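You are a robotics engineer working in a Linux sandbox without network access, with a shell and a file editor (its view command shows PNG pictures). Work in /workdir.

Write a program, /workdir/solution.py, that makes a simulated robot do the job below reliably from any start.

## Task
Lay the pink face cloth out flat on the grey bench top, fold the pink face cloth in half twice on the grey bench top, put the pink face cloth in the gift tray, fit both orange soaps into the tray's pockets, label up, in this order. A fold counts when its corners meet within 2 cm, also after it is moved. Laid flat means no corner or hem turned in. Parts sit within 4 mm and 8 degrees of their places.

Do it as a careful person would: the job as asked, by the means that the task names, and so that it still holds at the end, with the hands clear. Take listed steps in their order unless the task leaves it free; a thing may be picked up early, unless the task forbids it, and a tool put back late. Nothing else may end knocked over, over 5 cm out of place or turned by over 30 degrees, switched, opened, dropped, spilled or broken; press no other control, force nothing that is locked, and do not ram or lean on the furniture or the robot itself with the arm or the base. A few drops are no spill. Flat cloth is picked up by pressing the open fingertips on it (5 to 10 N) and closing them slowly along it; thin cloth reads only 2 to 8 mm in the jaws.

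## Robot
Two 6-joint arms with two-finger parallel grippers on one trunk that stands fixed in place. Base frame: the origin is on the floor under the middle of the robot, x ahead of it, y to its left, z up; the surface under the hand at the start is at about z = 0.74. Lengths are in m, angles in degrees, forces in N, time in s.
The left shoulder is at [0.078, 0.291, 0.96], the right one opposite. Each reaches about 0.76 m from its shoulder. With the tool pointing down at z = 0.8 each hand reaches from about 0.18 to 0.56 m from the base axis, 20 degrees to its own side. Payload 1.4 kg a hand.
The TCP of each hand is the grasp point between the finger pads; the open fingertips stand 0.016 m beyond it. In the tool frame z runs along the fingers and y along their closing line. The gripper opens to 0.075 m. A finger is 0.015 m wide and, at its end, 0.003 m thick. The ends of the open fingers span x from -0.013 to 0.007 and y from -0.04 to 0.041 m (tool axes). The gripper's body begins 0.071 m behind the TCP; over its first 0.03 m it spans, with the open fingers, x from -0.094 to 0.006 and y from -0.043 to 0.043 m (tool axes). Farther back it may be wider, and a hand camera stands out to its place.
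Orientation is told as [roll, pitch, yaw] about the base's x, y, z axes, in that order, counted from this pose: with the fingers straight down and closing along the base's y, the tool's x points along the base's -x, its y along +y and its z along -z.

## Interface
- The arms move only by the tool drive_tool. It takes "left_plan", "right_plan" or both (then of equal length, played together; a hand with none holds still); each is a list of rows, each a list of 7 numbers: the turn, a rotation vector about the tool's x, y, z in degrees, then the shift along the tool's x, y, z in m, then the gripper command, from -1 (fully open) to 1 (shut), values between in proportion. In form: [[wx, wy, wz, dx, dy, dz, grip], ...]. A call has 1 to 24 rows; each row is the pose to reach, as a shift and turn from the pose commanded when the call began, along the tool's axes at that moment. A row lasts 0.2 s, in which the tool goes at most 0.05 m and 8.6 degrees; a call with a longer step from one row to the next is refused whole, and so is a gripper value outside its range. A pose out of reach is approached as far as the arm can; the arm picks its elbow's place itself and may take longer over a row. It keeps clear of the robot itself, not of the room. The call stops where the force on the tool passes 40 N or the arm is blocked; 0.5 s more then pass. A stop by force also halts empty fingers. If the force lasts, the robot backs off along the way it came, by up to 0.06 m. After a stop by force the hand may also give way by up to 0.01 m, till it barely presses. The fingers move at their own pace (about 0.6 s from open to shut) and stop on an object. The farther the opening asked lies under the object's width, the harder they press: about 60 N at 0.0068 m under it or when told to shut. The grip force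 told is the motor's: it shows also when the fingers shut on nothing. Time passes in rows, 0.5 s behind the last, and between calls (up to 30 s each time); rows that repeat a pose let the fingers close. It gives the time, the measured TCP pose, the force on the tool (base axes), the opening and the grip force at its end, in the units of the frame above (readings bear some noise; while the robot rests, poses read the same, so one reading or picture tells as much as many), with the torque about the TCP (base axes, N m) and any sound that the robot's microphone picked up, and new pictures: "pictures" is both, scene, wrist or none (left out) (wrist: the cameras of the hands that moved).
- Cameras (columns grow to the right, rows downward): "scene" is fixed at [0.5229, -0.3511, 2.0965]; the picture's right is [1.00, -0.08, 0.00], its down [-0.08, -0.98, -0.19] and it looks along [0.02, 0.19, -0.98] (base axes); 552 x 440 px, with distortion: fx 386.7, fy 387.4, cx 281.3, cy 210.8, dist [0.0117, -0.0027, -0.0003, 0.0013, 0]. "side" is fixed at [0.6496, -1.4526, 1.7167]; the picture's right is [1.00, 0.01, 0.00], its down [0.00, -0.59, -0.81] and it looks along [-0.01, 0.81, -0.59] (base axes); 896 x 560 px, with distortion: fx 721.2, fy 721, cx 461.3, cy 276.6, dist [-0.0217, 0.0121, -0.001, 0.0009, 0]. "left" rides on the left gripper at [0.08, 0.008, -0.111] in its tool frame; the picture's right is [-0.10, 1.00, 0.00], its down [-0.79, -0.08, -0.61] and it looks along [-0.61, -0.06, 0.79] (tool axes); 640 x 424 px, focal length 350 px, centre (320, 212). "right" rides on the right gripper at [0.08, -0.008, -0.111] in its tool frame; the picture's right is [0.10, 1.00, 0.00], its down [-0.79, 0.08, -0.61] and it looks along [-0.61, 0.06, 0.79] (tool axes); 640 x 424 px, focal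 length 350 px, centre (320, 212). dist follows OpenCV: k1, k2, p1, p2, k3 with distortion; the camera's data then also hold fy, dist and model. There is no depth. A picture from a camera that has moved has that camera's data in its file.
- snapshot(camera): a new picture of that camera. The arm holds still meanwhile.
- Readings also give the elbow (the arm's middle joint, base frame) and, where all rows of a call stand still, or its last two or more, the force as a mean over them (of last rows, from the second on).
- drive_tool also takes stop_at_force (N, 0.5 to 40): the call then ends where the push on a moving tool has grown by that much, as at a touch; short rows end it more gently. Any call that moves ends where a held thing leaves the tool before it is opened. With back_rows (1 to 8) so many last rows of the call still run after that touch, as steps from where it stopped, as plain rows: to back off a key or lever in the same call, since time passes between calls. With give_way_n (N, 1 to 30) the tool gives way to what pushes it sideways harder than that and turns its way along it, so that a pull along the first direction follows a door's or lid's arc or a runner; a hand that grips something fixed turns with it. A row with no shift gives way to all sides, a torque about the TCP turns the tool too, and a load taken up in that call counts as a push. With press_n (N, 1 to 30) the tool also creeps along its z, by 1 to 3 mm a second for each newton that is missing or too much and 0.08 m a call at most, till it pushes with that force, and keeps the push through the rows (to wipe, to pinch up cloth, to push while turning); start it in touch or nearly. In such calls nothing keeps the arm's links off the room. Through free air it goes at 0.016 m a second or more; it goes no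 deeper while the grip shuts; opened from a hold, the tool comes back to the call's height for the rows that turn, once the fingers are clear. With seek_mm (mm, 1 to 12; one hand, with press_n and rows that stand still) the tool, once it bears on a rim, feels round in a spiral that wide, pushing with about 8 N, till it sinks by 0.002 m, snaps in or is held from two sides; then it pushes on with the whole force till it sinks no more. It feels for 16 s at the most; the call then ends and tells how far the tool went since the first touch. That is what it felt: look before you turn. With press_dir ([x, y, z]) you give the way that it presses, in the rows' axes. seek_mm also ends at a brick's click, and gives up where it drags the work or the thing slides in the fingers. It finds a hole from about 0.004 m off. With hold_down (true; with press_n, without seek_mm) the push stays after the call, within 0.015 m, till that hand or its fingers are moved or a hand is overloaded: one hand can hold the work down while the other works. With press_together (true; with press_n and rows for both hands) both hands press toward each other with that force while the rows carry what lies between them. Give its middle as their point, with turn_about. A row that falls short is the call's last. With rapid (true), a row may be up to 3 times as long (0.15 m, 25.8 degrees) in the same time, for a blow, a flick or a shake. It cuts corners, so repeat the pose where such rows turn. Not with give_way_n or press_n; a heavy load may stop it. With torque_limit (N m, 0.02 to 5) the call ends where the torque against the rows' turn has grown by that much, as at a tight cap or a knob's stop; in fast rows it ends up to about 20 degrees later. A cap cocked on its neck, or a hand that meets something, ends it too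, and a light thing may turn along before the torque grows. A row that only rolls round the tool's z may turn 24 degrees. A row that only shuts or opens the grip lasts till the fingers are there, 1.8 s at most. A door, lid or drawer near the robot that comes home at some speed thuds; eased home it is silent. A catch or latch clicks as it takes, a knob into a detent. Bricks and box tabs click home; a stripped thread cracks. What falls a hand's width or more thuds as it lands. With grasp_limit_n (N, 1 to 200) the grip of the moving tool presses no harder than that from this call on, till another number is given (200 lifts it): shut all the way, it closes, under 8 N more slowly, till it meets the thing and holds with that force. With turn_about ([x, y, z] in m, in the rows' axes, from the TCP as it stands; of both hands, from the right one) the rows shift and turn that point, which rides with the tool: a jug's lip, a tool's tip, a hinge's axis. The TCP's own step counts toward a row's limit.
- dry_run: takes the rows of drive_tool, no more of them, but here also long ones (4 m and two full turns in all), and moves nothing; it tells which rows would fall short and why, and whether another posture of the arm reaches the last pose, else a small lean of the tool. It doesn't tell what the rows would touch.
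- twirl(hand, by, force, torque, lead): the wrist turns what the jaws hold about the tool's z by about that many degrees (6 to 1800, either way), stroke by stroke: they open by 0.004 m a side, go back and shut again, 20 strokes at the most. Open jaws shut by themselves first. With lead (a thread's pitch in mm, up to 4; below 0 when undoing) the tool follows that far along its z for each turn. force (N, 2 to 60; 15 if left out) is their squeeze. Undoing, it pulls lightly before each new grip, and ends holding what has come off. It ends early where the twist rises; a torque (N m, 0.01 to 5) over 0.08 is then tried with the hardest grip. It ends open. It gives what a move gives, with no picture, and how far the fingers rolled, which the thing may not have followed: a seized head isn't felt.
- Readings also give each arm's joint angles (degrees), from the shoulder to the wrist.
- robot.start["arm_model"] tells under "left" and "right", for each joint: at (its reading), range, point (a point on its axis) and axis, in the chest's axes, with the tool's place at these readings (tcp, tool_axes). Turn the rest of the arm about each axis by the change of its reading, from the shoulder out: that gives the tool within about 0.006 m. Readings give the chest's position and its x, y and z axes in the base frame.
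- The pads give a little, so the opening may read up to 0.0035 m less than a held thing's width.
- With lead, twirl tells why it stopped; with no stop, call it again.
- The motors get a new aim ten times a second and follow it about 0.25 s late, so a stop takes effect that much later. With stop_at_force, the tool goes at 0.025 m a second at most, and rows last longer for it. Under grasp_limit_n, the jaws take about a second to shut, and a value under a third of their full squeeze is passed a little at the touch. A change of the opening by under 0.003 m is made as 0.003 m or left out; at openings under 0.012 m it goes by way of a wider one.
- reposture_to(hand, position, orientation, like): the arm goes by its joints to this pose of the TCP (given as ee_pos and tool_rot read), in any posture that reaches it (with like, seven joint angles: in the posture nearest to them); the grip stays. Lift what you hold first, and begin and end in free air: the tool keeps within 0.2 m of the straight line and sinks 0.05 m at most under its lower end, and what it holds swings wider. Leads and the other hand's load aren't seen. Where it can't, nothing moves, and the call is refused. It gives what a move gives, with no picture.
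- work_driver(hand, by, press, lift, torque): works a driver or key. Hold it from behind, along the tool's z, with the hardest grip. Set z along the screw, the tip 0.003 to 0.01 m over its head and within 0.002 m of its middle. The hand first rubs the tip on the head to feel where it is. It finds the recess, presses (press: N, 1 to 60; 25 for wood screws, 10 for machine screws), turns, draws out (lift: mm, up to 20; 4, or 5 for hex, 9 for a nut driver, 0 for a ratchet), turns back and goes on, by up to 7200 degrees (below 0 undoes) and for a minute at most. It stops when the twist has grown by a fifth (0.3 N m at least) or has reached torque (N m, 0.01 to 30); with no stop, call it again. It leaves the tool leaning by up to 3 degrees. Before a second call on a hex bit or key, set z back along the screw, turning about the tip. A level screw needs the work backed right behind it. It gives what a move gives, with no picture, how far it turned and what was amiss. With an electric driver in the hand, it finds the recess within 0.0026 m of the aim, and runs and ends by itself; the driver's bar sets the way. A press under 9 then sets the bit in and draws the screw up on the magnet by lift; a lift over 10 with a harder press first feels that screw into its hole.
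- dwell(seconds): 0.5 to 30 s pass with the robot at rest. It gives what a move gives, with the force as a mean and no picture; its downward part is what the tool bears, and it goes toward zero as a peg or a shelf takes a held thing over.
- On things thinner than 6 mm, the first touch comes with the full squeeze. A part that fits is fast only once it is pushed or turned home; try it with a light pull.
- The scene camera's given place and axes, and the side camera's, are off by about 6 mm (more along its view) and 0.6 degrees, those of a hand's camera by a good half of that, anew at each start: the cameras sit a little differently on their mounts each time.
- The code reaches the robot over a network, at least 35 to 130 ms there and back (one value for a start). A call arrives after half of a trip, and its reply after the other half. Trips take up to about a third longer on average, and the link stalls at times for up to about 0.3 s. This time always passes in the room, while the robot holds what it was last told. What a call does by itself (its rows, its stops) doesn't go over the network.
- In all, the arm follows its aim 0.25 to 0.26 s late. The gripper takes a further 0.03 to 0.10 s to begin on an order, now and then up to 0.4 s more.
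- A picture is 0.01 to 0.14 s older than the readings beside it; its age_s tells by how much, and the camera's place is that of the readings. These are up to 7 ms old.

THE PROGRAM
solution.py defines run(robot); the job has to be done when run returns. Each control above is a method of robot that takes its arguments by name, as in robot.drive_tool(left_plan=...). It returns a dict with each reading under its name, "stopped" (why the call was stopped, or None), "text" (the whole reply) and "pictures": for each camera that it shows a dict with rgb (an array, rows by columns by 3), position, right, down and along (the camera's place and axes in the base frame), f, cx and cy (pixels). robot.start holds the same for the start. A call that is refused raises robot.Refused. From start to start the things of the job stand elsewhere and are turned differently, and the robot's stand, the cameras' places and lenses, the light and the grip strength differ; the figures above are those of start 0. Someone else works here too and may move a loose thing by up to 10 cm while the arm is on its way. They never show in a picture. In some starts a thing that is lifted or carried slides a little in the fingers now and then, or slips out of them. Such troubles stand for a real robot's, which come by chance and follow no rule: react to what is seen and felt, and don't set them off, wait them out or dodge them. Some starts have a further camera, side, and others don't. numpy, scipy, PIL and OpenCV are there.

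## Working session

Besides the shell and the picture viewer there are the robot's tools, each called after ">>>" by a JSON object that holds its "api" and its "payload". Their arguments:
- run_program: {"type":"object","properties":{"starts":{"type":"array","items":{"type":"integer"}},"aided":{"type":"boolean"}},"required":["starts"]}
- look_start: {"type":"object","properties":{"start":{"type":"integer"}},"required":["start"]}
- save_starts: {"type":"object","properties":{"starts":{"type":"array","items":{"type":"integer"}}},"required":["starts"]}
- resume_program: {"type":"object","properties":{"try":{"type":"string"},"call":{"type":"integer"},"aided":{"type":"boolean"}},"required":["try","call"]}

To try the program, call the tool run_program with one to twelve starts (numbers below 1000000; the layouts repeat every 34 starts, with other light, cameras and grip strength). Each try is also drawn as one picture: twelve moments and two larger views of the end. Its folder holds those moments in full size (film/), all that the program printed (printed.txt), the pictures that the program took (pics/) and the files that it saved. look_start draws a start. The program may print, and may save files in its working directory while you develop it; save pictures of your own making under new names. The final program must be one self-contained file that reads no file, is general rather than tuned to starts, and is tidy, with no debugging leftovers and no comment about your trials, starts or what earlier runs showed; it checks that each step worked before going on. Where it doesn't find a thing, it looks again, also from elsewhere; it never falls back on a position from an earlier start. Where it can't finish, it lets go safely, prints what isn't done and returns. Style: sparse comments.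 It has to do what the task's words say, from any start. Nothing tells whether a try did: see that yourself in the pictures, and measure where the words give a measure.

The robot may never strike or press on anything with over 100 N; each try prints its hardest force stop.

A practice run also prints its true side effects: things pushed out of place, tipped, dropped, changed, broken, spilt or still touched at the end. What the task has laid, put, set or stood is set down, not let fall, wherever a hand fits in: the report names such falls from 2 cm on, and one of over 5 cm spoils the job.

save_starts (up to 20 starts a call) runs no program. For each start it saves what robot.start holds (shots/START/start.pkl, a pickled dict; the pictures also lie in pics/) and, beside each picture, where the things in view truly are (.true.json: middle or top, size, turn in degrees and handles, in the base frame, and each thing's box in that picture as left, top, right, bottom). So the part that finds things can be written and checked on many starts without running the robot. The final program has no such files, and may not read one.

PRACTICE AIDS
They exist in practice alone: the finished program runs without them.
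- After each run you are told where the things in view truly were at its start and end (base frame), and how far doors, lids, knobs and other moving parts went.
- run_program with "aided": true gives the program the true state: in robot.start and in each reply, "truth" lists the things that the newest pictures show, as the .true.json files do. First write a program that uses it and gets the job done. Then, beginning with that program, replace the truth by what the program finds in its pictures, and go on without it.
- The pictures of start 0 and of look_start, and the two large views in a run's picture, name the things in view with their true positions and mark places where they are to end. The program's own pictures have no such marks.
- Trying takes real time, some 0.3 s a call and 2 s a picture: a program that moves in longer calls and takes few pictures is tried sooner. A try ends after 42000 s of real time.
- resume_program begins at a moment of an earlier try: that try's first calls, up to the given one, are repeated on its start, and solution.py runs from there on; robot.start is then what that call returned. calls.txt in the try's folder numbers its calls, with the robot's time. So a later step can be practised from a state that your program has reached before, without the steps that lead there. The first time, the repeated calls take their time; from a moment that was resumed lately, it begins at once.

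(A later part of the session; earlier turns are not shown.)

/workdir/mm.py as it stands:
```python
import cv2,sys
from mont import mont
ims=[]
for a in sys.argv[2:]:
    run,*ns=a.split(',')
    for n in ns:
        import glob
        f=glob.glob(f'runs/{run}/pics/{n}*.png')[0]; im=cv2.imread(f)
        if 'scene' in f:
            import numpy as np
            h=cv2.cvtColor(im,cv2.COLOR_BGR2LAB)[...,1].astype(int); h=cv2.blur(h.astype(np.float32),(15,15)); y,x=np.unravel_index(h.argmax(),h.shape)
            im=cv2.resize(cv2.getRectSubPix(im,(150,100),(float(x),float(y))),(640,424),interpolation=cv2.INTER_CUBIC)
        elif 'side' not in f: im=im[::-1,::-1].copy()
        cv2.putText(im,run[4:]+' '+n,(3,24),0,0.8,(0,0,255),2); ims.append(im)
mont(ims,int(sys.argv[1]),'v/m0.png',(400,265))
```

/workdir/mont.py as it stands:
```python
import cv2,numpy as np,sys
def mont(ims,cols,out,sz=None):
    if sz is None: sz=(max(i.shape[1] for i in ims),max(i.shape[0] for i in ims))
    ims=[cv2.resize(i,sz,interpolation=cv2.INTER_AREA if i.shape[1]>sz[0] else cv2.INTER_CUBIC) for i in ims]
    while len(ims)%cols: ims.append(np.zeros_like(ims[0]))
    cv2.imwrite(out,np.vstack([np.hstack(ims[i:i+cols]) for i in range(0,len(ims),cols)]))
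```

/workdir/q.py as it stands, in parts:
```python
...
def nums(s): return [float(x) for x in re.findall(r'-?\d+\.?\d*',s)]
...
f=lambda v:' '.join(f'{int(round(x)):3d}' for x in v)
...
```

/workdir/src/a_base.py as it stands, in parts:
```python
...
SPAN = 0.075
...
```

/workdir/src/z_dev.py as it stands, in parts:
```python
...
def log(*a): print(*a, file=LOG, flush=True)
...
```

```bash
cd /workdir && for f in runs/062_start*/log.txt; do echo "== $f"; grep -E "^ST (fold1|fold2|open|t0|in|out|stow)|landed|bedz|EXC|NOTE" $f | cut -c1-120; done | head -220
```

```text
== runs/062_start681/log.txt
== runs/062_start682/log.txt
ST fold1 B-A[2, -14] C-D[7, -17] z [3, 15, 16, 5] A [453, 17] D [439, 278] top 24 t=127
ST fold2 B[-14, -2] C[-12, 0] D[-6, 5] max=14 z [3, 9, 19, 25] A [27, -452] top 46 t=179
ST open B[-16, 1] C[-15, -1] D[-7, 2] max=16 z [8, 14, 20, 29] A [-112, -674] top 46 t=218
  landed -10.0 -46.0
  bedz -3.8
ST t0 B[-16, 1] C[-14, -1] D[-7, 2] max=16 z [8, 14, 20, 29] A [-112, -674] top 46 t=223
ST in134 B[-10, 2] C[-6, 0] D[0, 3] max=10 z [9, 9, 20, 39] A [-103, -678] top 46 t=227
ST out134 B[-9, 2] C[-16, 1] D[-6, 5] max=16 z [8, 8, 25, 35] A [-106, -679] top 46 t=229
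ST in126 B[-7, 1] C[-7, 4] D[0, 5] max=8 z [11, 10, 19, 38] A [-96, -677] top 47 t=233
ST out126 B[-7, 2] C[-18, 1] D[-12, 6] max=18 z [9, 8, 20, 41] A [-99, -677] top 45 t=235
ST in118 B[-6, 0] C[-5, -2] D[1, 3] max=8 z [8, 10, 23, 43] A [-89, -676] top 53 t=238
ST out118 B[-6, 1] C[-15, 0] D[-11, 4] max=15 z [9, 8, 23, 41] A [-94, -675] top 46 t=240
ST in110 B[-5, 0] C[-6, -2] D[1, 2] max=9 z [11, 11, 24, 42] A [-82, -675] top 52 t=243
ST out110 B[-5, 1] C[-11, -2] D[-7, 4] max=11 z [11, 8, 23, 42] A [-89, -676] top 49 t=244
ST stow B[-11, 0] C[-14, -1] D[-7, 3] max=14 z [9, 9, 27, 37] A [-97, -679] top 46 t=253
== runs/062_start684/log.txt
ST fold1 B-A[8, -11] C-D[3, -12] z [3, 11, 17, 3] A [464, -16] D [467, 242] top 27 t=132
ST fold2 B[-12, -8] C[-8, -3] D[-2, 3] max=14 z [3, 7, 20, 26] A [27, -464] top 42 t=184
ST open B[-11, -8] C[-8, -9] D[-5, -3] max=13 z [8, 8, 24, 29] A [-309, -455] top 45 t=224
  landed -8.0 -43.0
  bedz -5.5
ST t0 B[-11, -8] C[-8, -9] D[-5, -3] max=13 z [8, 8, 24, 29] A [-309, -455] top 45 t=228
ST in134 B[-8, -9] C[-3, -9] D[0, -4] max=12 z [8, 8, 24, 30] A [-306, -455] top 45 t=232
ST out134 B[-6, -8] C[-4, -9] D[-1, -4] max=10 z [8, 8, 26, 32] A [-307, -456] top 45 t=234
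ST in126 B[-7, -10] C[0, -10] D[3, -4] max=12 z [10, 11, 27, 38] A [-294, -456] top 47 t=238
ST out126 B[-7, -9] C[-5, -9] D[-2, -4] max=11 z [8, 8, 27, 33] A [-304, -457] top 44 t=240
ST in118 B[-7, -10] C[0, -9] D[3, -4] max=12 z [9, 10, 27, 36] A [-289, -457] top 46 t=244
ST out118 B[-7, -10] C[-10, -10] D[-6, -5] max=14 z [8, 8, 34, 39] A [-293, -457] top 44 t=245
ST in110 B[-6, -10] C[6, -9] D[11, -4] max=18 z [8, 10, 33, 48] A [-285, -457] top 53 t=249
ST out110 B[-10, -10] C[-15, -10] D[-9, -5] max=18 z [7, 9, 34, 39] A [-285, -457] top 45 t=251
ST stow B[-19, -12] C[-17, -11] D[-12, -6] max=23 z [7, 13, 33, 38] A [-285, -457] top 45 t=259
== runs/062_start686/log.txt
NOTE level right 12.5 12.5
NOTE again
ST fold1 B-A[0, -15] C-D[6, -16] z [3, 10, 18, 3] A [488, 14] D [485, 276] top 24 t=146
ST fold2 B[-14, -1] C[-15, 8] D[5, 10] max=22 z [3, 7, 20, 26] A [60, -485] top 44 t=196
ST open B[-14, -4] C[-20, 3] D[-4, 2] max=20 z [8, 8, 18, 29] A [-373, -502] top 46 t=239
  landed -9.0 -45.0
  bedz -9.1
ST t0 B[-14, -4] C[-20, 3] D[-4, 2] max=20 z [8, 8, 18, 29] A [-373, -502] top 46 t=246
ST in134 B[-12, -3] C[-14, 3] D[-2, 2] max=14 z [8, 8, 18, 32] A [-370, -503] top 46 t=250
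ST out134 B[-14, -4] C[-19, 3] D[-4, 3] max=19 z [8, 8, 18, 30] A [-370, -505] top 45 t=252
ST in126 B[-10, -3] C[-11, 3] D[1, 3] max=12 z [8, 9, 19, 39] A [-365, -506] top 48 t=256
ST out126 B[-13, -3] C[-20, 3] D[-6, 4] max=20 z [8, 8, 16, 30] A [-365, -507] top 45 t=258
ST in118 B[-6, -4] C[-9, 4] D[1, 4] max=10 z [10, 10, 19, 47] A [-351, -508] top 51 t=262
ST out118 B[-10, -4] C[-21, 2] D[-9, 5] max=21 z [8, 8, 17, 39] A [-352, -509] top 46 t=263
ST in110 B[-7, -2] C[-11, 5] D[0, 6] max=12 z [9, 10, 18, 46] A [-346, -511] top 51 t=266
ST out110 B[-11, -4] C[-20, 3] D[-8, 5] max=20 z [8, 8, 14, 38] A [-347, -511] top 46 t=268
ST stow B[-14, -3] C[-22, 4] D[-8, 7] max=22 z [8, 8, 14, 31] A [-348, -514] top 47 t=276
== runs/062_start688/log.txt
ST fold1 B-A[-5, -15] C-D[12, -18] z [3, 19, 18, 4] A [464, 52] D [430, 308] top 22 t=119
ST fold2 B[-13, 6] C[-10, 8] D[1, 12] max=16 z [3, 11, 22, 27] A [9, -463] top 49 t=170
ST open B[-11, 8] C[-11, 9] D[3, 5] max=15 z [9, 8, 19, 29] A [-222, -644] top 48 t=212
  landed -6.0 -46.0
  bedz -6.3
ST t0 B[-11, 8] C[-11, 9] D[3, 5] max=15 z [9, 8, 19, 29] A [-222, -644] top 48 t=218
ST in134 B[-3, 6] C[-4, 7] D[6, 4] max=10 z [9, 9, 19, 55] A [-207, -645] top 58 t=222
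ST out134 B[-4, 6] C[-10, 8] D[3, 7] max=13 z [8, 8, 20, 37] A [-217, -648] top 49 t=223
ST in126 B[-3, 5] C[-3, 8] D[8, 6] max=10 z [10, 9, 21, 52] A [-201, -648] top 55 t=227
ST out126 B[-6, 5] C[-10, 7] D[5, 8] max=15 z [9, 8, 21, 38] A [-213, -649] top 49 t=229
ST in118 B[-4, 5] C[-3, 9] D[15, 8] max=19 z [14, 11, 23, 60] A [-191, -649] top 60 t=233
ST out118 B[-8, 6] C[-7, 8] D[8, 6] max=16 z [8, 8, 22, 45] A [-208, -650] top 52 t=235
ST in110 B[-5, 5] C[-2, 8] D[28, 9] max=33 z [16, 12, 23, 62] A [-187, -648] top 62 t=238
ST out110 B[-6, 5] C[-5, 8] D[12, 6] max=18 z [15, 12, 24, 52] A [-203, -650] top 56 t=239
ST stow B[-5, -1] C[-2, 3] D[14, 2] max=19 z [8, 12, 21, 29] A [-219, -647] top 48 t=247
== runs/062_start690/log.txt
ST fold1 B-A[6, -7] C-D[9, -17] z [3, 7, 16, 3] A [473, 39] D [458, 302] top 23 t=170
ST fold2 B[-8, -6] C[-9, -4] D[0, -2] max=10 z [3, 8, 19, 26] A [41, -470] top 45 t=221
ST open B[-11, -8] C[-15, -4] D[-9, -6] max=15 z [8, 8, 17, 28] A [289, -546] top 44 t=263
  landed -8.0 -48.0
  bedz -4.3
ST t0 B[-11, -8] C[-15, -4] D[-9, -6] max=15 z [8, 8, 17, 28] A [289, -546] top 44 t=269
ST in134 B[-10, -9] C[-8, -2] D[-5, -5] max=13 z [8, 8, 15, 28] A [292, -546] top 44 t=273
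ST out134 B[-10, -9] C[-13, -3] D[-7, -4] max=13 z [8, 8, 17, 26] A [289, -546] top 45 t=275
ST in126 B[-7, -9] C[-8, -1] D[-5, -3] max=11 z [9, 8, 15, 29] A [304, -547] top 44 t=278
ST out126 B[-16, -10] C[-22, -3] D[-17, -3] max=22 z [8, 11, 22, 32] A [302, -546] top 45 t=280
ST in118 B[-8, -9] C[-8, -4] D[-5, -3] max=12 z [9, 8, 16, 28] A [311, -547] top 46 t=283
ST out118 B[-18, -11] C[-23, -6] D[-19, -5] max=24 z [7, 12, 23, 32] A [308, -546] top 45 t=285
ST in110 B[-7, -10] C[-4, -7] D[-1, -6] max=12 z [9, 10, 23, 35] A [315, -548] top 46 t=288
ST out110 B[-6, -9] C[-21, -6] D[-16, -5] max=22 z [7, 8, 22, 32] A [311, -546] top 46 t=290
ST stow B[-16, -12] C[-21, -7] D[-16, -6] max=22 z [7, 11, 23, 33] A [311, -546] top 46 t=298
== runs/062_start693/log.txt
ST fold1 B-A[1, -11] C-D[2, -18] z [3, 8, 18, 3] A [482, 39] D [467, 298] top 28 t=182
ST fold2 B[-12, -2] C[-19, 9] D[15, 4] max=34 z [3, 7, 15, 22] A [1, -483] top 40 t=233
ST open B[-2, -27] C[-16, -14] D[2, -19] max=27 z [8, 8, 8, 36] A [-243, -548] top 43 t=274
  landed -11.0 -46.0
  bedz -3.3
ST t0 B[-2, -27] C[-16, -14] D[2, -19] max=27 z [8, 8, 8, 36] A [-243, -548] top 43 t=280
ST in134 B[3, -28] C[-11, -16] D[8, -19] max=28 z [8, 8, 8, 39] A [-240, -548] top 43 t=284
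ST out134 B[2, -27] C[-10, -16] D[6, -19] max=27 z [8, 8, 8, 38] A [-239, -549] top 43 t=286
ST in126 B[4, -27] C[-9, -15] D[8, -18] max=27 z [8, 8, 8, 38] A [-229, -551] top 50 t=290
ST out126 B[3, -26] C[-10, -15] D[5, -18] max=26 z [8, 8, 8, 37] A [-229, -551] top 48 t=291
ST in118 B[3, -25] C[-9, -14] D[10, -18] max=25 z [8, 8, 8, 37] A [-226, -552] top 50 t=295
ST out118 B[3, -25] C[-9, -14] D[6, -18] max=25 z [8, 8, 8, 36] A [-226, -552] top 49 t=297
ST in110 B[4, -26] C[-10, -15] D[11, -18] max=26 z [9, 8, 9, 37] A [-222, -553] top 50 t=301
ST out110 B[5, -26] C[-9, -15] D[7, -18] max=27 z [8, 8, 8, 36] A [-223, -553] top 50 t=303
ST stow B[5, -26] C[-9, -15] D[7, -18] max=27 z [8, 8, 8, 36] A [-223, -553] top 50 t=312
== runs/062_start694/log.txt
ST fold1 B-A[1, -15] C-D[3, -23] z [3, 12, 21, 8] A [467, -3] D [452, 256] top 26 t=115
ST fold2 B[-12, 0] C[-8, 4] D[1, 5] max=14 z [3, 7, 20, 26] A [5, -461] top 45 t=166
ST open B[-10, 1] C[-12, 5] D[2, -1] max=15 z [8, 8, 18, 27] A [77, -793] top 48 t=209
  landed -12.0 -43.0
  bedz -1.4
ST t0 B[-10, 1] C[-12, 5] D[2, -1] max=15 z [8, 8, 18, 27] A [77, -793] top 48 t=215
ST in134 B[-7, 3] C[-7, 6] D[4, 0] max=13 z [9, 8, 16, 45] A [87, -794] top 49 t=219
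ST out134 B[-6, 1] C[-13, 4] D[1, 1] max=14 z [8, 8, 21, 33] A [82, -796] top 47 t=220
ST in126 B[-7, 1] C[-6, 6] D[4, 1] max=11 z [11, 10, 18, 49] A [93, -794] top 51 t=223
ST out126 B[-6, 1] C[-16, 3] D[-2, -2] max=16 z [8, 8, 19, 42] A [90, -792] top 47 t=225
ST in118 B[-7, 1] C[-6, 2] D[6, 1] max=13 z [11, 10, 22, 52] A [100, -793] top 52 t=229
ST out118 B[-5, 2] C[-16, 3] D[-3, -1] max=16 z [8, 8, 21, 44] A [95, -791] top 49 t=231
ST in110 B[-6, 1] C[-6, 1] D[10, 1] max=16 z [12, 11, 23, 56] A [108, -792] top 56 t=235
ST out110 B[-6, 2] C[-14, 2] D[-1, -3] max=14 z [9, 8, 21, 45] A [102, -790] top 51 t=236
ST stow B[-9, -1] C[-14, 0] D[4, -4] max=18 z [8, 8, 23, 34] A [95, -795] top 50 t=244
== runs/062_start696/log.txt
ST fold1 B-A[-2, -15] C-D[12, -20] z [3, 14, 8, 3] A [476, 37] D [452, 299] top 23 t=121
ST fold2 B[-14, 3] C[-10, 1] D[1, 8] max=15 z [3, 9, 16, 22] A [25, -471] top 43 t=169
ST open B[-10, 1] C[-14, 1] D[-2, -2] max=14 z [8, 8, 18, 28] A [311, -667] top 47 t=210
  landed -9.0 -46.0
  bedz -5.1
ST t0 B[-10, 1] C[-14, 1] D[-2, -2] max=14 z [8, 8, 18, 28] A [311, -667] top 47 t=217
ST in134 B[-6, 1] C[-6, 1] D[2, -3] max=9 z [9, 9, 17, 34] A [315, -667] top 48 t=221
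ST out134 B[-10, 1] C[-14, 1] D[-2, -2] max=14 z [8, 8, 17, 29] A [313, -668] top 47 t=222
ST in126 B[-7, 1] C[-8, 1] D[1, -4] max=10 z [9, 8, 16, 44] A [326, -668] top 49 t=225
ST out126 B[-5, 1] C[-19, -2] D[-7, -4] max=19 z [8, 8, 20, 39] A [324, -667] top 48 t=227
ST in118 B[-6, 0] C[-9, 0] D[-1, -4] max=9 z [9, 9, 17, 45] A [334, -667] top 52 t=230
ST out118 B[-6, 1] C[-20, -2] D[-11, -6] max=20 z [8, 8, 16, 38] A [329, -664] top 49 t=232
ST in110 B[-6, 0] C[-10, -3] D[-3, -6] max=10 z [9, 8, 14, 41] A [341, -665] top 51 t=234
ST out110 B[-4, -1] C[-21, -4] D[-17, -6] max=21 z [10, 7, 14, 37] A [339, -664] top 50 t=236
ST stow B[-4, -1] C[-23, -7] D[-15, -7] max=24 z [10, 7, 16, 37] A [339, -664] top 49 t=243
== runs/062_start700/log.txt
NOTE again
ST fold1 B-A[0, -13] C-D[11, -20] z [3, 11, 18, 3] A [455, 47] D [437, 307] top 23 t=121
ST fold2 B[-11, 0] C[-13, 6] D[-1, 12] max=16 z [3, 6, 20, 25] A [39, -452] top 45 t=171
ST open B[-13, -1] C[-18, 6] D[-8, 5] max=18 z [8, 9, 14, 25] A [-338, -515] top 43 t=208
  landed -4.0 -41.0
  bedz -4.9
ST t0 B[-13, -1] C[-18, 6] D[-8, 5] max=18 z [8, 9, 14, 25] A [-338, -515] top 43 t=215
ST in134 B[-12, 1] C[-12, 6] D[-6, 4] max=13 z [8, 8, 15, 31] A [-336, -516] top 44 t=219
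ST out134 B[-13, -1] C[-18, 5] D[-9, 5] max=18 z [8, 8, 14, 26] A [-336, -516] top 44 t=221
ST in126 B[-9, 1] C[-11, 8] D[-6, 5] max=14 z [8, 8, 13, 30] A [-326, -518] top 46 t=223
ST out126 B[-13, -1] C[-20, 7] D[-11, 6] max=21 z [8, 8, 13, 24] A [-327, -520] top 44 t=225
ST in118 B[-11, 0] C[-13, 8] D[-7, 7] max=16 z [8, 8, 14, 29] A [-315, -523] top 52 t=229
ST out118 B[-7, 1] C[-21, 6] D[-11, 7] max=21 z [8, 8, 18, 31] A [-319, -524] top 49 t=231
ST in110 B[-12, 0] C[-16, 6] D[-10, 6] max=17 z [8, 8, 13, 27] A [-306, -525] top 54 t=234
ST out110 B[-9, 0] C[-20, 2] D[-12, 4] max=20 z [8, 8, 18, 30] A [-309, -526] top 52 t=236
ST stow B[-9, 0] C[-20, 2] D[-12, 4] max=20 z [8, 8, 18, 30] A [-309, -526] top 52 t=243
== runs/062_start703/log.txt
ST fold1 B-A[4, -8] C-D[15, -18] z [3, 13, 17, 3] A [488, 13] D [463, 271] top 24 t=128
NOTE again
ST fold2 B[-8, -5] C[-10, -3] D[6, 13] max=22 z [3, 8, 18, 28] A [0, -495] top 45 t=183
ST open B[-6, -5] C[-9, -3] D[4, 3] max=15 z [8, 11, 17, 28] A [80, -719] top 46 t=225
  landed -9.0 -43.0
  bedz -8.3
ST t0 B[-6, -5] C[-9, -3] D[4, 3] max=15 z [8, 11, 17, 28] A [80, -719] top 46 t=231
ST in134 B[-5, -5] C[-5, -3] D[5, 2] max=12 z [7, 10, 15, 31] A [85, -719] top 46 t=235
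ST out134 B[-6, -6] C[-8, -5] D[4, 3] max=14 z [8, 11, 17, 29] A [83, -720] top 46 t=237
ST in126 B[-4, -6] C[-6, -4] D[4, 2] max=11 z [8, 11, 17, 34] A [94, -719] top 47 t=240
ST out126 B[-5, -6] C[-9, -5] D[1, 4] max=13 z [8, 11, 17, 29] A [91, -721] top 47 t=242
ST in118 B[-5, -6] C[-6, -3] D[1, 3] max=11 z [8, 11, 16, 33] A [100, -720] top 49 t=245
ST out118 B[-7, -6] C[-11, -5] D[-3, 3] max=12 z [8, 11, 16, 28] A [99, -722] top 47 t=247
ST in110 B[-6, -7] C[-9, -5] D[-3, 1] max=10 z [8, 9, 15, 29] A [111, -721] top 52 t=250
ST out110 B[-7, -7] C[-11, -7] D[-6, 2] max=13 z [7, 8, 12, 27] A [108, -722] top 49 t=252
ST stow B[-8, -8] C[-13, -7] D[-6, 2] max=15 z [8, 10, 14, 27] A [108, -724] top 49 t=259
== runs/062_start707/log.txt
ST fold1 B-A[-3, -14] C-D[3, -17] z [3, 16, 18, 3] A [485, -3] D [467, 257] top 25 t=133
ST fold2 B[-15, 3] C[-12, 3] D[-3, 5] max=15 z [3, 8, 19, 25] A [-15, -483] top 43 t=183
ST open B[-10, 4] C[-8, 2] D[0, -1] max=12 z [8, 8, 22, 30] A [-96, -597] top 49 t=221
  landed -10.0 -41.0
  bedz -4.3
ST t0 B[-10, 4] C[-8, 2] D[0, -1] max=12 z [8, 8, 22, 30] A [-96, -597] top 49 t=226
ST in134 B[-6, 5] C[-2, 2] D[3, -2] max=12 z [9, 8, 20, 36] A [-86, -596] top 49 t=230
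ST out134 B[-5, 4] C[-9, 3] D[0, -2] max=10 z [8, 8, 24, 33] A [-92, -598] top 49 t=232
ST in126 B[-5, 4] C[0, 1] D[4, -2] max=11 z [8, 8, 23, 39] A [-77, -596] top 48 t=234
ST out126 B[-17, 2] C[-18, -1] D[-8, -4] max=18 z [7, 12, 28, 39] A [-78, -595] top 49 t=236
ST in118 B[-5, 1] C[1, -3] D[7, -5] max=13 z [8, 10, 29, 45] A [-71, -594] top 50 t=239
ST out118 B[-15, -1] C[-15, -1] D[-6, -6] max=15 z [8, 11, 29, 40] A [-75, -594] top 48 t=240
ST in110 B[-5, -1] C[1, -4] D[10, -6] max=16 z [8, 11, 28, 46] A [-62, -593] top 52 t=243
ST out110 B[-13, -3] C[-15, -3] D[-7, -8] max=15 z [8, 9, 28, 40] A [-66, -593] top 49 t=245
ST stow B[-14, -5] C[-18, -6] D[-8, -11] max=19 z [7, 8, 28, 38] A [-66, -593] top 46 t=252
```

```bash
cd /workdir && cat > g3.py <<'E'
import re,glob,sys,numpy as np
from q import nums,f
T={}
for r in sys.argv[1:]:
  for fn in sorted(glob.glob(f'runs/{r}_start*/log.txt')):
    d={}; ph=None
    for l in open(fn):
        if l.strip() in('FOLD1','FOLD2','STOW'): ph=l.strip()
        if ph=='FOLD1' and l.startswith('TR '):
            d[l.split()[1]]=np.array(nums(l))
        if ph=='FOLD1' and l.startswith('  SPAN') and 'None' not in l: d['span']=nums(l.replace('np.float64',''))[:2]
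        if l.startswith('ST fold1'): d['f1']=nums(l.split('fold1')[1].replace('B-A','').replace('C-D',''))[:4]
    if 'swept' not in d: continue
    print(fn.split('/')[1],d['span'],d['f1'])
    for k in ('lay','low','pin','open','swept'):
        v=d[k]; Lt,C,D,Ls,Rt,B,A,Rs=v[0:3],v[3:6],v[6:9],v[9:11],v[11:14],v[14:17],v[17:20],v[20:22]
        v0=d['lay']; D0,A0=v0[6:9],v0[17:20]
        row=np.r_[Lt[:2]-Ls-D0[:2],Lt[2],C[:2]-D[:2],C[2],D[:2]-D0[:2],Rt[:2]-Rs-A0[:2],Rt[2],B[:2]-A[:2],B[2],A[:2]-A0[:2]]
        row[:2]=Lt[:2]-d['lay'][0:2]; row[8:10]=Rt[:2]-d['lay'][11:13]
        T.setdefault(k,[]).append(row)
        print('   ',k.ljust(6),'Ltip',f(row[:3]),'C-D',f(row[3:6]),'dD',f(row[6:8]),'| Rtip',f(row[8:11]),'B-A',f(row[11:14]),'dA',f(row[14:16]))
for k,v in T.items(): print(k.ljust(6),f(np.mean(v,0)),'\n      ',' '.join(f'{x:3.0f}' for x in np.std(v,0)))
E
python3 g3.py 062; grep -E "^(LOOK|LAY|PULL|SHAKE|NOTE|  holds|  \|)" runs/062_start681/log.txt | cut -c1-230
```

```text
062_start682 [122.4, 128.1] [2.0, -14.0, 7.0, -17.0]
    lay    Ltip   0   0  41 C-D -52 -23  55 dD   0   0 | Rtip   0   0  44 B-A -50  -9  43 dA   0   0
    low    Ltip  14  -1  13 C-D -39 -26  28 dD   0   2 | Rtip  14   1  17 B-A -34  -9  16 dA  -2   1
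    pin    Ltip  17  -2  13 C-D -39 -26  27 dD   2   2 | Rtip  16   2  16 B-A -33 -10  15 dA   0   2
    open   Ltip  29   0  19 C-D  -1 -27  20 dD  -9   3 | Rtip  29  -2  18 B-A   2 -14  14 dA  -6  13
    swept  Ltip  60   1  67 C-D   7 -17  16 dD  -9   5 | Rtip  64   0  69 B-A   2 -14  15 dA  -8  11
062_start684 [124.2, 133.6] [8.0, -11.0, 3.0, -12.0]
    lay    Ltip   0   0  40 C-D -57 -14  43 dD   0   0 | Rtip   0   0  40 B-A -43  -2  44 dA   0   0
    low    Ltip  10   1  13 C-D -47 -11  16 dD  -1  -2 | Rtip  13  -2  11 B-A -33  -3  15 dA   3   0
    pin    Ltip  12   0  11 C-D -47  -9  14 dD   2  -4 | Rtip  15  -1   9 B-A -32  -4  14 dA   5   2
    open   Ltip  30   1  15 C-D   0 -11  19 dD   0  -6 | Rtip  31   0  13 B-A   7 -11  15 dA   2   5
    swept  Ltip  59   0  59 C-D   3 -12  17 dD   0  -5 | Rtip  64   0  62 B-A   8 -11  11 dA   1   4
062_start686 [130.7, 130.8] [0.0, -15.0, 6.0, -16.0]
    lay    Ltip   0   0  35 C-D -51 -16  42 dD   0   0 | Rtip   0   0  50 B-A -47 -12  37 dA   0   0
    low    Ltip  17  -1   9 C-D -40 -20  16 dD   6   0 | Rtip  16  -1  20 B-A -32 -16   9 dA   2   2
    pin    Ltip  19  -1   7 C-D -39 -21  14 dD   7   1 | Rtip  17  -1  18 B-A -33 -16   7 dA   4   2
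    open   Ltip  35   2  10 C-D  -2 -18  27 dD  11  -1 | Rtip  32  -1  25 B-A  -1 -16   6 dA   0   5
    swept  Ltip  65   1  57 C-D   5 -15  18 dD  10  -1 | Rtip  60  -5  71 B-A   0 -15  10 dA  -1   4
062_start688 [129.6, 127.2] [-5.0, -15.0, 12.0, -18.0]
    lay    Ltip   0   0  39 C-D -46 -21  46 dD   0   0 | Rtip   0   0  49 B-A -51 -12  44 dA   0   0
    low    Ltip  21  -2  12 C-D -24 -21  19 dD  -3  -2 | Rtip   7  -5  18 B-A -45 -19  14 dA   0   2
    pin    Ltip  21  -1   8 C-D -24 -21  16 dD  -2  -2 | Rtip  10  -3  18 B-A -46 -21  14 dA   5   6
    open   Ltip  36   0  13 C-D  12 -21  20 dD  -8   0 | Rtip  27  -7  19 B-A -11 -16  27 dA   6  13
    swept  Ltip  68   0  60 C-D  12 -18  18 dD  -8   1 | Rtip  58  -2  70 B-A  -5 -15  19 dA   5  12
062_start690 [127.1, 129.5] [6.0, -7.0, 9.0, -17.0]
    lay    Ltip   0   0  39 C-D -57 -22  48 dD   0   0 | Rtip   0   0  41 B-A -41   3  60 dA   0   0
    low    Ltip  19  -1  11 C-D -37 -25  19 dD   0   1 | Rtip  13   1  19 B-A -30   4  38 dA   1   1
    pin    Ltip  20  -1  10 C-D -36 -25  18 dD   0   1 | Rtip  15   2  16 B-A -23   2  35 dA  -3   2
    open   Ltip  32   1  15 C-D   7 -24  19 dD  -7   3 | Rtip  28  -1  17 B-A   5  -9   6 dA  -8   8
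    swept  Ltip  61   2  56 C-D  10 -18  16 dD  -7   3 | Rtip  60  -4  68 B-A   6  -7   7 dA  -8   7
062_start693 [125.9, 132.0] [1.0, -11.0, 2.0, -18.0]
    lay    Ltip   0   0  39 C-D -50 -22  46 dD   0   0 | Rtip   0   0  40 B-A -45 -10  52 dA   0   0
    low    Ltip  18   0  14 C-D -31 -21  21 dD  -1  -2 | Rtip  14   1  15 B-A -30 -10  27 dA   0   0
    pin    Ltip  21   0  12 C-D -30 -21  20 dD   0  -2 | Rtip  15   1  12 B-A -29 -10  24 dA   0   0
    open   Ltip  34   0  15 C-D   0 -19  18 dD  -2  -4 | Rtip  33   2  15 B-A  -1 -12   6 dA  -1   7
    swept  Ltip  64   1  59 C-D   2 -18  18 dD  -3  -4 | Rtip  62   3  66 B-A   1 -11   8 dA  -3   5
062_start694 [125.6, 129.7] [1.0, -15.0, 3.0, -23.0]
    lay    Ltip   0   0  41 C-D -53 -22  45 dD   0   0 | Rtip   0   0  42 B-A -54 -12  41 dA   0   0
    low    Ltip  14  -1  13 C-D -39 -26  18 dD  -1   1 | Rtip  15   0  18 B-A -39 -13  18 dA   0   1
    pin    Ltip  14  -1  11 C-D -38 -26  16 dD  -1   1 | Rtip  16   1  17 B-A -35 -11  17 dA  -2   0
    open   Ltip  30   0  16 C-D  -8 -32  32 dD  -6   1 | Rtip  31  -2  17 B-A   1 -15   9 dA  -6   9
    swept  Ltip  60   0  62 C-D   3 -24  21 dD  -5   1 | Rtip  65  -1  68 B-A   1 -15  12 dA  -6   9
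062_start696 [128.4, 128.5] [-2.0, -15.0, 12.0, -20.0]
    lay    Ltip   0   0  38 C-D -51 -25  52 dD   0   0 | Rtip   0   0  46 B-A -55  -9  44 dA   0   0
    low    Ltip  20  -2  11 C-D -29 -27  26 dD  -2   0 | Rtip  16   0  21 B-A -37  -8  19 dA  -2   0
    pin    Ltip  22  -2   9 C-D -29 -27  24 dD  -1   0 | Rtip  19   3  21 B-A -36  -7  19 dA   1   2
    open   Ltip  31  -1  11 C-D   1 -25  32 dD -11   1 | Rtip  31  -1  21 B-A  -3 -16  15 dA  -6   8
    swept  Ltip  62   0  56 C-D  13 -20   8 dD -11   1 | Rtip  60  -3  68 B-A  -2 -15  14 dA  -7   7
062_start700 [127.2, 129.4] [0.0, -13.0, 11.0, -20.0]
    lay    Ltip   0   0  41 C-D -52 -23  47 dD   0   0 | Rtip   0   0  44 B-A -56  -9  42 dA   0   0
    low    Ltip  18   0  14 C-D -35 -25  20 dD   0   1 | Rtip  14  -4  17 B-A -45 -17  16 dA   3   4
    pin    Ltip  19  -1  12 C-D -34 -26  18 dD   0   1 | Rtip  14  -4  15 B-A -44 -18  15 dA   3   5
    open   Ltip  35   0  16 C-D   8 -25  21 dD  -4   1 | Rtip  30  -5  19 B-A  -4 -14  20 dA   2   9
    swept  Ltip  65   1  62 C-D  11 -20  18 dD  -4   1 | Rtip  61  -1  69 B-A   1 -13  11 dA   2   9
062_start703 [127.9, 126.0] [4.0, -8.0, 15.0, -18.0]
    lay    Ltip   0   0  37 C-D -49 -19  45 dD   0   0 | Rtip   0   0  50 B-A -50 -11  40 dA   0   0
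    low    Ltip  18  -1  12 C-D -30 -23  20 dD  -2   1 | Rtip  10  -2  23 B-A -40 -16  14 dA   2   3
    pin    Ltip  19  -1   9 C-D -29 -23  17 dD  -1   1 | Rtip  13   0  22 B-A -39 -17  14 dA   4   6
    open   Ltip  36  -2  14 C-D  11 -25  24 dD  -4   1 | Rtip  27   1  28 B-A -13  -6  39 dA   8  13
    swept  Ltip  64  -1  60 C-D  15 -18  17 dD  -5   2 | Rtip  57  -2  72 B-A   4  -8  13 dA   8  12
062_start707 [127.8, 127.9] [-3.0, -14.0, 3.0, -17.0]
    lay    Ltip   0   0  39 C-D -51 -22  42 dD   0   0 | Rtip   0   0  43 B-A -55  -7  44 dA   0   0
    low    Ltip  17  -2  12 C-D -30 -24  15 dD  -4   0 | Rtip  18   2  19 B-A -44  -7  20 dA   6   1
    pin    Ltip  20  -3  10 C-D -31 -24  14 dD  -1  -1 | Rtip  19   3  18 B-A -41  -4  18 dA   5  -1
    open   Ltip  32  -2  16 C-D   1 -20  19 dD  -5  -6 | Rtip  34  -2  20 B-A  -7 -13  21 dA  -2   3
    swept  Ltip  60  -1  55 C-D   3 -17  18 dD  -6  -6 | Rtip  65  -2  69 B-A  -3 -13  16 dA  -3   2
lay      0   0  39 -52 -21  46   0   0   0   0  44 -50  -8  45   0   0 
         0   0   2   3   3   4   0   0   0   0   4   5   4   6   0   0
low     17  -1  12 -35 -23  20  -1   0  14  -1  18 -37 -10  19   1   1 
         3   1   1   6   4   4   2   1   3   2   3   6   7   7   2   1
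pin     19  -1  10 -34 -23  18   0   0  15   0  17 -36 -11  17   2   2 
         3   1   2   6   5   4   2   2   2   2   4   6   7   7   3   2
open    33   0  15   3 -22  23  -4  -1  30  -2  19  -2 -13  16  -1   8 
         2   1   2   6   5   5   6   3   2   2   4   6   3  10   5   3
swept   63   0  59   8 -18  17  -4   0  61  -2  68   1 -12  12  -2   7 
         3   1   3   4   3   3   5   3   3   2   3   4   3   3   5   3
LOOK t=4/4 area=0.44 angles=[112, 131, 92, 81] open=0.4 top=0.791 oc=[[0.512, 0.242, 0.743], [0.402, 0.179, 0.75], [0.48, 0.116, 0.748], [0.617, 0.178, 0.743]]
  holds [] []
PULL left [0.39  0.189] [0.31 0.03]
LOOK t=30/75 area=0.84 angles=[94, 116, 102] open=0.79 top=0.779 oc=[[0.421, 0.21, 0.743], [0.323, 0.018, 0.749], [0.577, 0.006, 0.743], [0.579, 0.184, 0.743]]
  holds [] [26]
PULL left [0.308 0.028] [0.28 0.27]
LOOK t=53/141 area=0.61 angles=[96, 51, 104, 101] open=0.58 top=0.77 oc=[[0.4, 0.233, 0.751], [0.296, 0.28, 0.764], [0.402, 0.043, 0.743], [0.564, 0.172, 0.743]]
  holds [51, 64, 80, 111] [45, 65]
LAY edge [0.28 0.3 ] [0.39 0.05]
LOOK t=96/289 area=0.69 angles=[108, 131, 122, 98, 103] open=0.66 top=0.783 oc=[[0.398, 0.22, 0.743], [0.342, 0.252, 0.783], [0.348, -0.005, 0.743], [0.545, 0.087, 0.743]]
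  holds [53, 63] [47]
LAY edge [0.29 0.24] [0.33 0.01]
LOOK t=130/416 area=0.75 angles=[99, 124, 119, 72] open=0.73 top=0.773 oc=[[0.482, 0.292, 0.743], [0.445, 0.247, 0.75], [0.35, 0.007, 0.773], [0.578, 0.092, 0.743]]
  holds [58, 90, 61, 73] [41, 58]
LAY edge [0.56 0.1 ] [0.33 0.02]
LOOK t=163/526 area=0.79 angles=[115, 98, 97, 77] open=0.77 top=0.764 oc=[[0.585, 0.266, 0.75], [0.507, 0.075, 0.743], [0.335, 0.009, 0.743], [0.324, 0.247, 0.755]]
  holds [53, 65, 79, 113] [13, 48, 64]
LAY edge [0.31 0.26] [0.33 0.01]
LOOK t=204/675 area=0.98 angles=[102, 100, 100, 88] open=0.96 top=0.764 oc=[[0.589, 0.271, 0.75], [0.59, 0.004, 0.744], [0.34, 0.029, 0.743], [0.326, 0.254, 0.749]]
  holds [72, 82] [13, 25, 51, 66]
PULL left [0.572 0.276] [0.52 0.35]
LOOK t=240/757 area=0.98 angles=[100, 75, 99, 98] open=0.95 top=0.756 oc=[[0.537, 0.351, 0.75], [0.629, 0.107, 0.743], [0.382, 0.006, 0.743], [0.31, 0.26, 0.749]]
  holds [27, 60, 27, 39] [7, 12, 22, 46]
```

```bash
cd /workdir && sed -n '/^FOLD2/,/^ST open/p' runs/062_start693/log.txt | cut -c1-190; ls runs/062_start693/pics | grep png | tail -62 | tr '\n' ' '; ls runs/062_start681/pics | grep scene.png | tr '\n' ' '
```

```text
FOLD2
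  sight left [-2.  7.] [ 20. -13.] 0.98
  sight left [-1.  3.] [18. -6.] 0.97
  sight left [ 4. -8.] [17. -3.] 0.94
  sight left [-3.  1.] [ 21. -11.] 0.93
DRIFT -0.2
  sight left [4. 2.] [ 18. -10.] 0.95
  sight left [0. 2.] [22. -8.] 0.93
  touch   t=203 l p=[0.408 0.293 0.762] e=[1.1 1.  0.8] rot=[-14.  -0.   6.] F=[-2. -1.  8.] w=0.0525 ff=0.1
  level left -0.6 -2.8
  touch   t=206 l p=[0.408 0.288 0.76 ] e=[ 0.5 -1.2  5.5] rot=[-2. -0.  6.] F=[-2.  0.  9.] w=0.0525 ff=0.1
  sight left None [22. -6.] 0.92
  gauge l in=1.1 side=0.5 level=7.6
  LEVEL l layers=2 bench=-0.3 step=5.2 trim=-1.9
  pinch   t=210 l p=[0.41  0.278 0.758] e=[-0.1 10.3  4.9] rot=[-18.  -0.   7.] F=[-2.  4. 14.] w=0.0076 ff=28.8
  carry   t=211 l p=[0.41  0.264 0.773] e=[-0.7  0.8 -4.4] rot=[-20.   0.   6.] F=[-2.  1. -4.] w=0.0063 ff=22.4
  carry   t=213 l p=[0.421 0.174 0.851] e=[ 1.7 -3.9  2.4] rot=[-1. -0.  6.] F=[-10.   4.  -1.] w=0.0063 ff=23.0
  carry   t=214 l p=[0.421 0.134 0.854] e=[-1.2 -2.3  0.2] rot=[-1.  0.  6.] F=[-10.   4.  -1.] w=0.0063 ff=23.1
  sight left [-12.   1.] [22. -6.] 0.97
  ASIDE 0 [-12.] -2
TR lay L tip [433, 90, 98] C [479, 85, 119] D [472, 104, 99] sh [19, -6] | R tip [142, -546, 172] B [485, -9, 8] A [484, 2, 3] sh [18, -10] top 121
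  carry   t=217 l p=[0.423 0.097 0.829] e=[-0.7 -2.   0.9] rot=[-1.  0.  6.] F=[-9.  5. -0.] w=0.0063 ff=22.4
  sight left [-9. -1.] [19. -4.] 0.96
  ASIDE 0 [-11.] -2
  SPAN [np.float64(131.4)] 0
TR lay L tip [432, 52, 73] C [477, 48, 94] D [470, 67, 73] sh [19, -6] | R tip [142, -546, 172] B [485, -9, 8] A [484, 2, 3] sh [18, -10] top 96
  carry   t=219 l p=[0.424 0.09  0.812] e=[-0.7 -1.8  1.1] rot=[-1.  0.  6.] F=[-9.  5.  1.] w=0.0063 ff=22.3
  sight left [-10.   0.] [20. -4.] 0.96
  ASIDE 0 [-12.] -2
  SPAN [np.float64(130.2)] 0
TR lay L tip [433, 47, 56] C [479, 42, 77] D [472, 61, 56] sh [19, -5] | R tip [142, -545, 172] B [485, -10, 8] A [484, 2, 3] sh [18, -10] top 81
  carry   t=222 l p=[0.428 0.084 0.782] e=[2.2 1.5 4.2] rot=[ 0. -0.  6.] F=[-3.  3.  3.] w=0.0065 ff=22.7
  carry   t=224 l p=[0.428 0.084 0.777] e=[2.3 1.1 5.8] rot=[-0. -1.  6.] F=[-1.  2.  4.] w=0.0065 ff=23.1
  carry   t=226 l p=[0.427 0.067 0.783] e=[-0.6  1.5  4.7] rot=[-18.   0.   6.] F=[-8.  4.  3.] w=0.0525 ff=0.1
  carry   t=228 l p=[0.427 0.066 0.821] e=[-0.3  0.3 -4.3] rot=[-18.   0.   6.] F=[-1.  2. -3.] w=0.0525 ff=0.1
LOOK t=233/709 area=0.27 angles=[104, 98, 102, 103] open=0.27 top=0.78 oc=[[0.474, 0.067, 0.762], [0.473, 0.033, 0.755], [0.483, 0.041, 0.747], [0.48, 0.053, 0.743]]
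ST fold2 B[-12, -2] C[-19, 9] D[15, 4] max=34 z [3, 7, 15, 22] A [1, -483] top 40 t=233
STOW
  plans [(23, 14, 90), (16, 16, 180), (73, 14, 270)]
  tray [-3.252  3.043 -4.35 ] {'rough': 1.46, 'tray': [0.99]}
  sight right [-10.   4.] [19. -8.] 0.93
  sight right [-3.  0.] [ 9. -4.] 0.92
  touch   t=248 r p=[0.445 0.042 0.766] e=[-3.2 -5.   1.3] rot=[ 16. -15.   7.] F=[6. 5. 8.] w=0.0716 ff=0.1
  level right -0.2 -0.9
  touch   t=251 r p=[0.446 0.048 0.763] e=[-1.6 -0.5  4.3] rot=[  6. -16.   9.] F=[1. 0. 8.] w=0.0716 ff=0.1
  sight right [-16.  -2.] [ 6. -4.] 0.95
  gauge r in=-1.5 side=1.7 level=10.3
  LEVEL r layers=4 bench=1.6 step=9.8 trim=0.6
  pinch   t=256 r p=[0.447 0.069 0.759] e=[ 5.9 -5.4  6.6] rot=[ 42. -13.  -0.] F=[-5. -7. 14.] w=0.0088 ff=54.3
ST held B[7, -6] C[7, 5] D[10, -2] max=11 z [3, 15, 20, 31] A [-20, -481] top 41 t=257
  carry   t=259 r p=[0.436 0.102 0.924] e=[ 0.7 -2.4 -6.9] rot=[ 41. -12.   0.] F=[-0. -1. -4.] w=0.0084 ff=53.8
  carry   t=262 r p=[ 0.483 -0.12   0.938] e=[ 1.  -4.2 -2.2] rot=[ 41. -12.  -2.] F=[-11.   0.  -2.] w=0.0084 ff=54.1
  tray now [ 0.068  0.709 -0.237] {'rough': 0.77, 'tray': (0.77, 0.5424151556955135)}
  carry   t=266 r p=[ 0.546 -0.154  0.804] e=[-4.5 -4.8 -0.1] rot=[ 41. -12.  -2.] F=[-12.   1.   1.] w=0.0084 ff=53.6
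  carry   t=268 r p=[ 0.558 -0.157  0.788] e=[-5.5  0.7  4.2] rot=[ 33. -13.  -0.] F=[-12.  -1.   2.] w=0.0084 ff=54.0
ST down B[11, -18] C[12, -6] D[16, -14] max=22 z [21, 37, 45, 55] A [-249, -545] top 61 t=269
  carry   t=271 r p=[ 0.563 -0.185  0.783] e=[-4.3 -0.7  2.2] rot=[  8. -15.   6.] F=[-4. -1. -3.] w=0.0659 ff=0.3
  carry   t=273 r p=[ 0.564 -0.187  0.824] e=[-3.4 -2.5 -3.8] rot=[  8. -15.   6.] F=[-1.  0. -4.] w=0.0659 ff=0.1
ST open B[-2, -27] C[-16, -14] D[2, -19] max=27 z [8, 8, 8, 36] A [-243, -548] top 43 t=274
041_left.png 045_left.png 059_scene.png 063_left.png 063_right.png 069_left.png 069_right.png 088_scene.png 091_left.png 091_right.png 097_left.png 097_right.png 103_left.png 103_right.png 110_left.png 110_right.png 113_left.png 113_right.png 116_left.png 116_right.png 122_left.png 122_right.png 125_left.png 125_right.png 128_left.png 128_right.png 132_left.png 132_right.png 135_left.png 135_right.png 138_left.png 138_right.png 143_scene.png 145_left.png 148_left.png 150_left.png 155_left.png 157_left.png 162_left.png 168_left.png 177_left.png 180_left.png 184_left.png 197_scene.png 199_right.png 201_right.png 206_right.png 212_right.png 214_right.png 220_scene.png 225_right.png 230_right.png 236_right.png 239_right.png 240_right.png 243_right.png 244_right.png 248_right.png 249_right.png 252_right.png 253_right.png 260_scene.png 000_scene.png 003_scene.png 023_scene.png 042_scene.png 069_scene.png 095_scene.png 119_scene.png 142_scene.png 163_scene.png 
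```

```bash
cd /workdir && python3 mm.py 4 062_start693,162_left,168_left,177_left,184_left,197_scene,201_right,206_right,214_right 062_start681,023_scene,042_scene,069_scene,095_scene,119_scene,142_scene,163_scene
```

```text
(no output)
```

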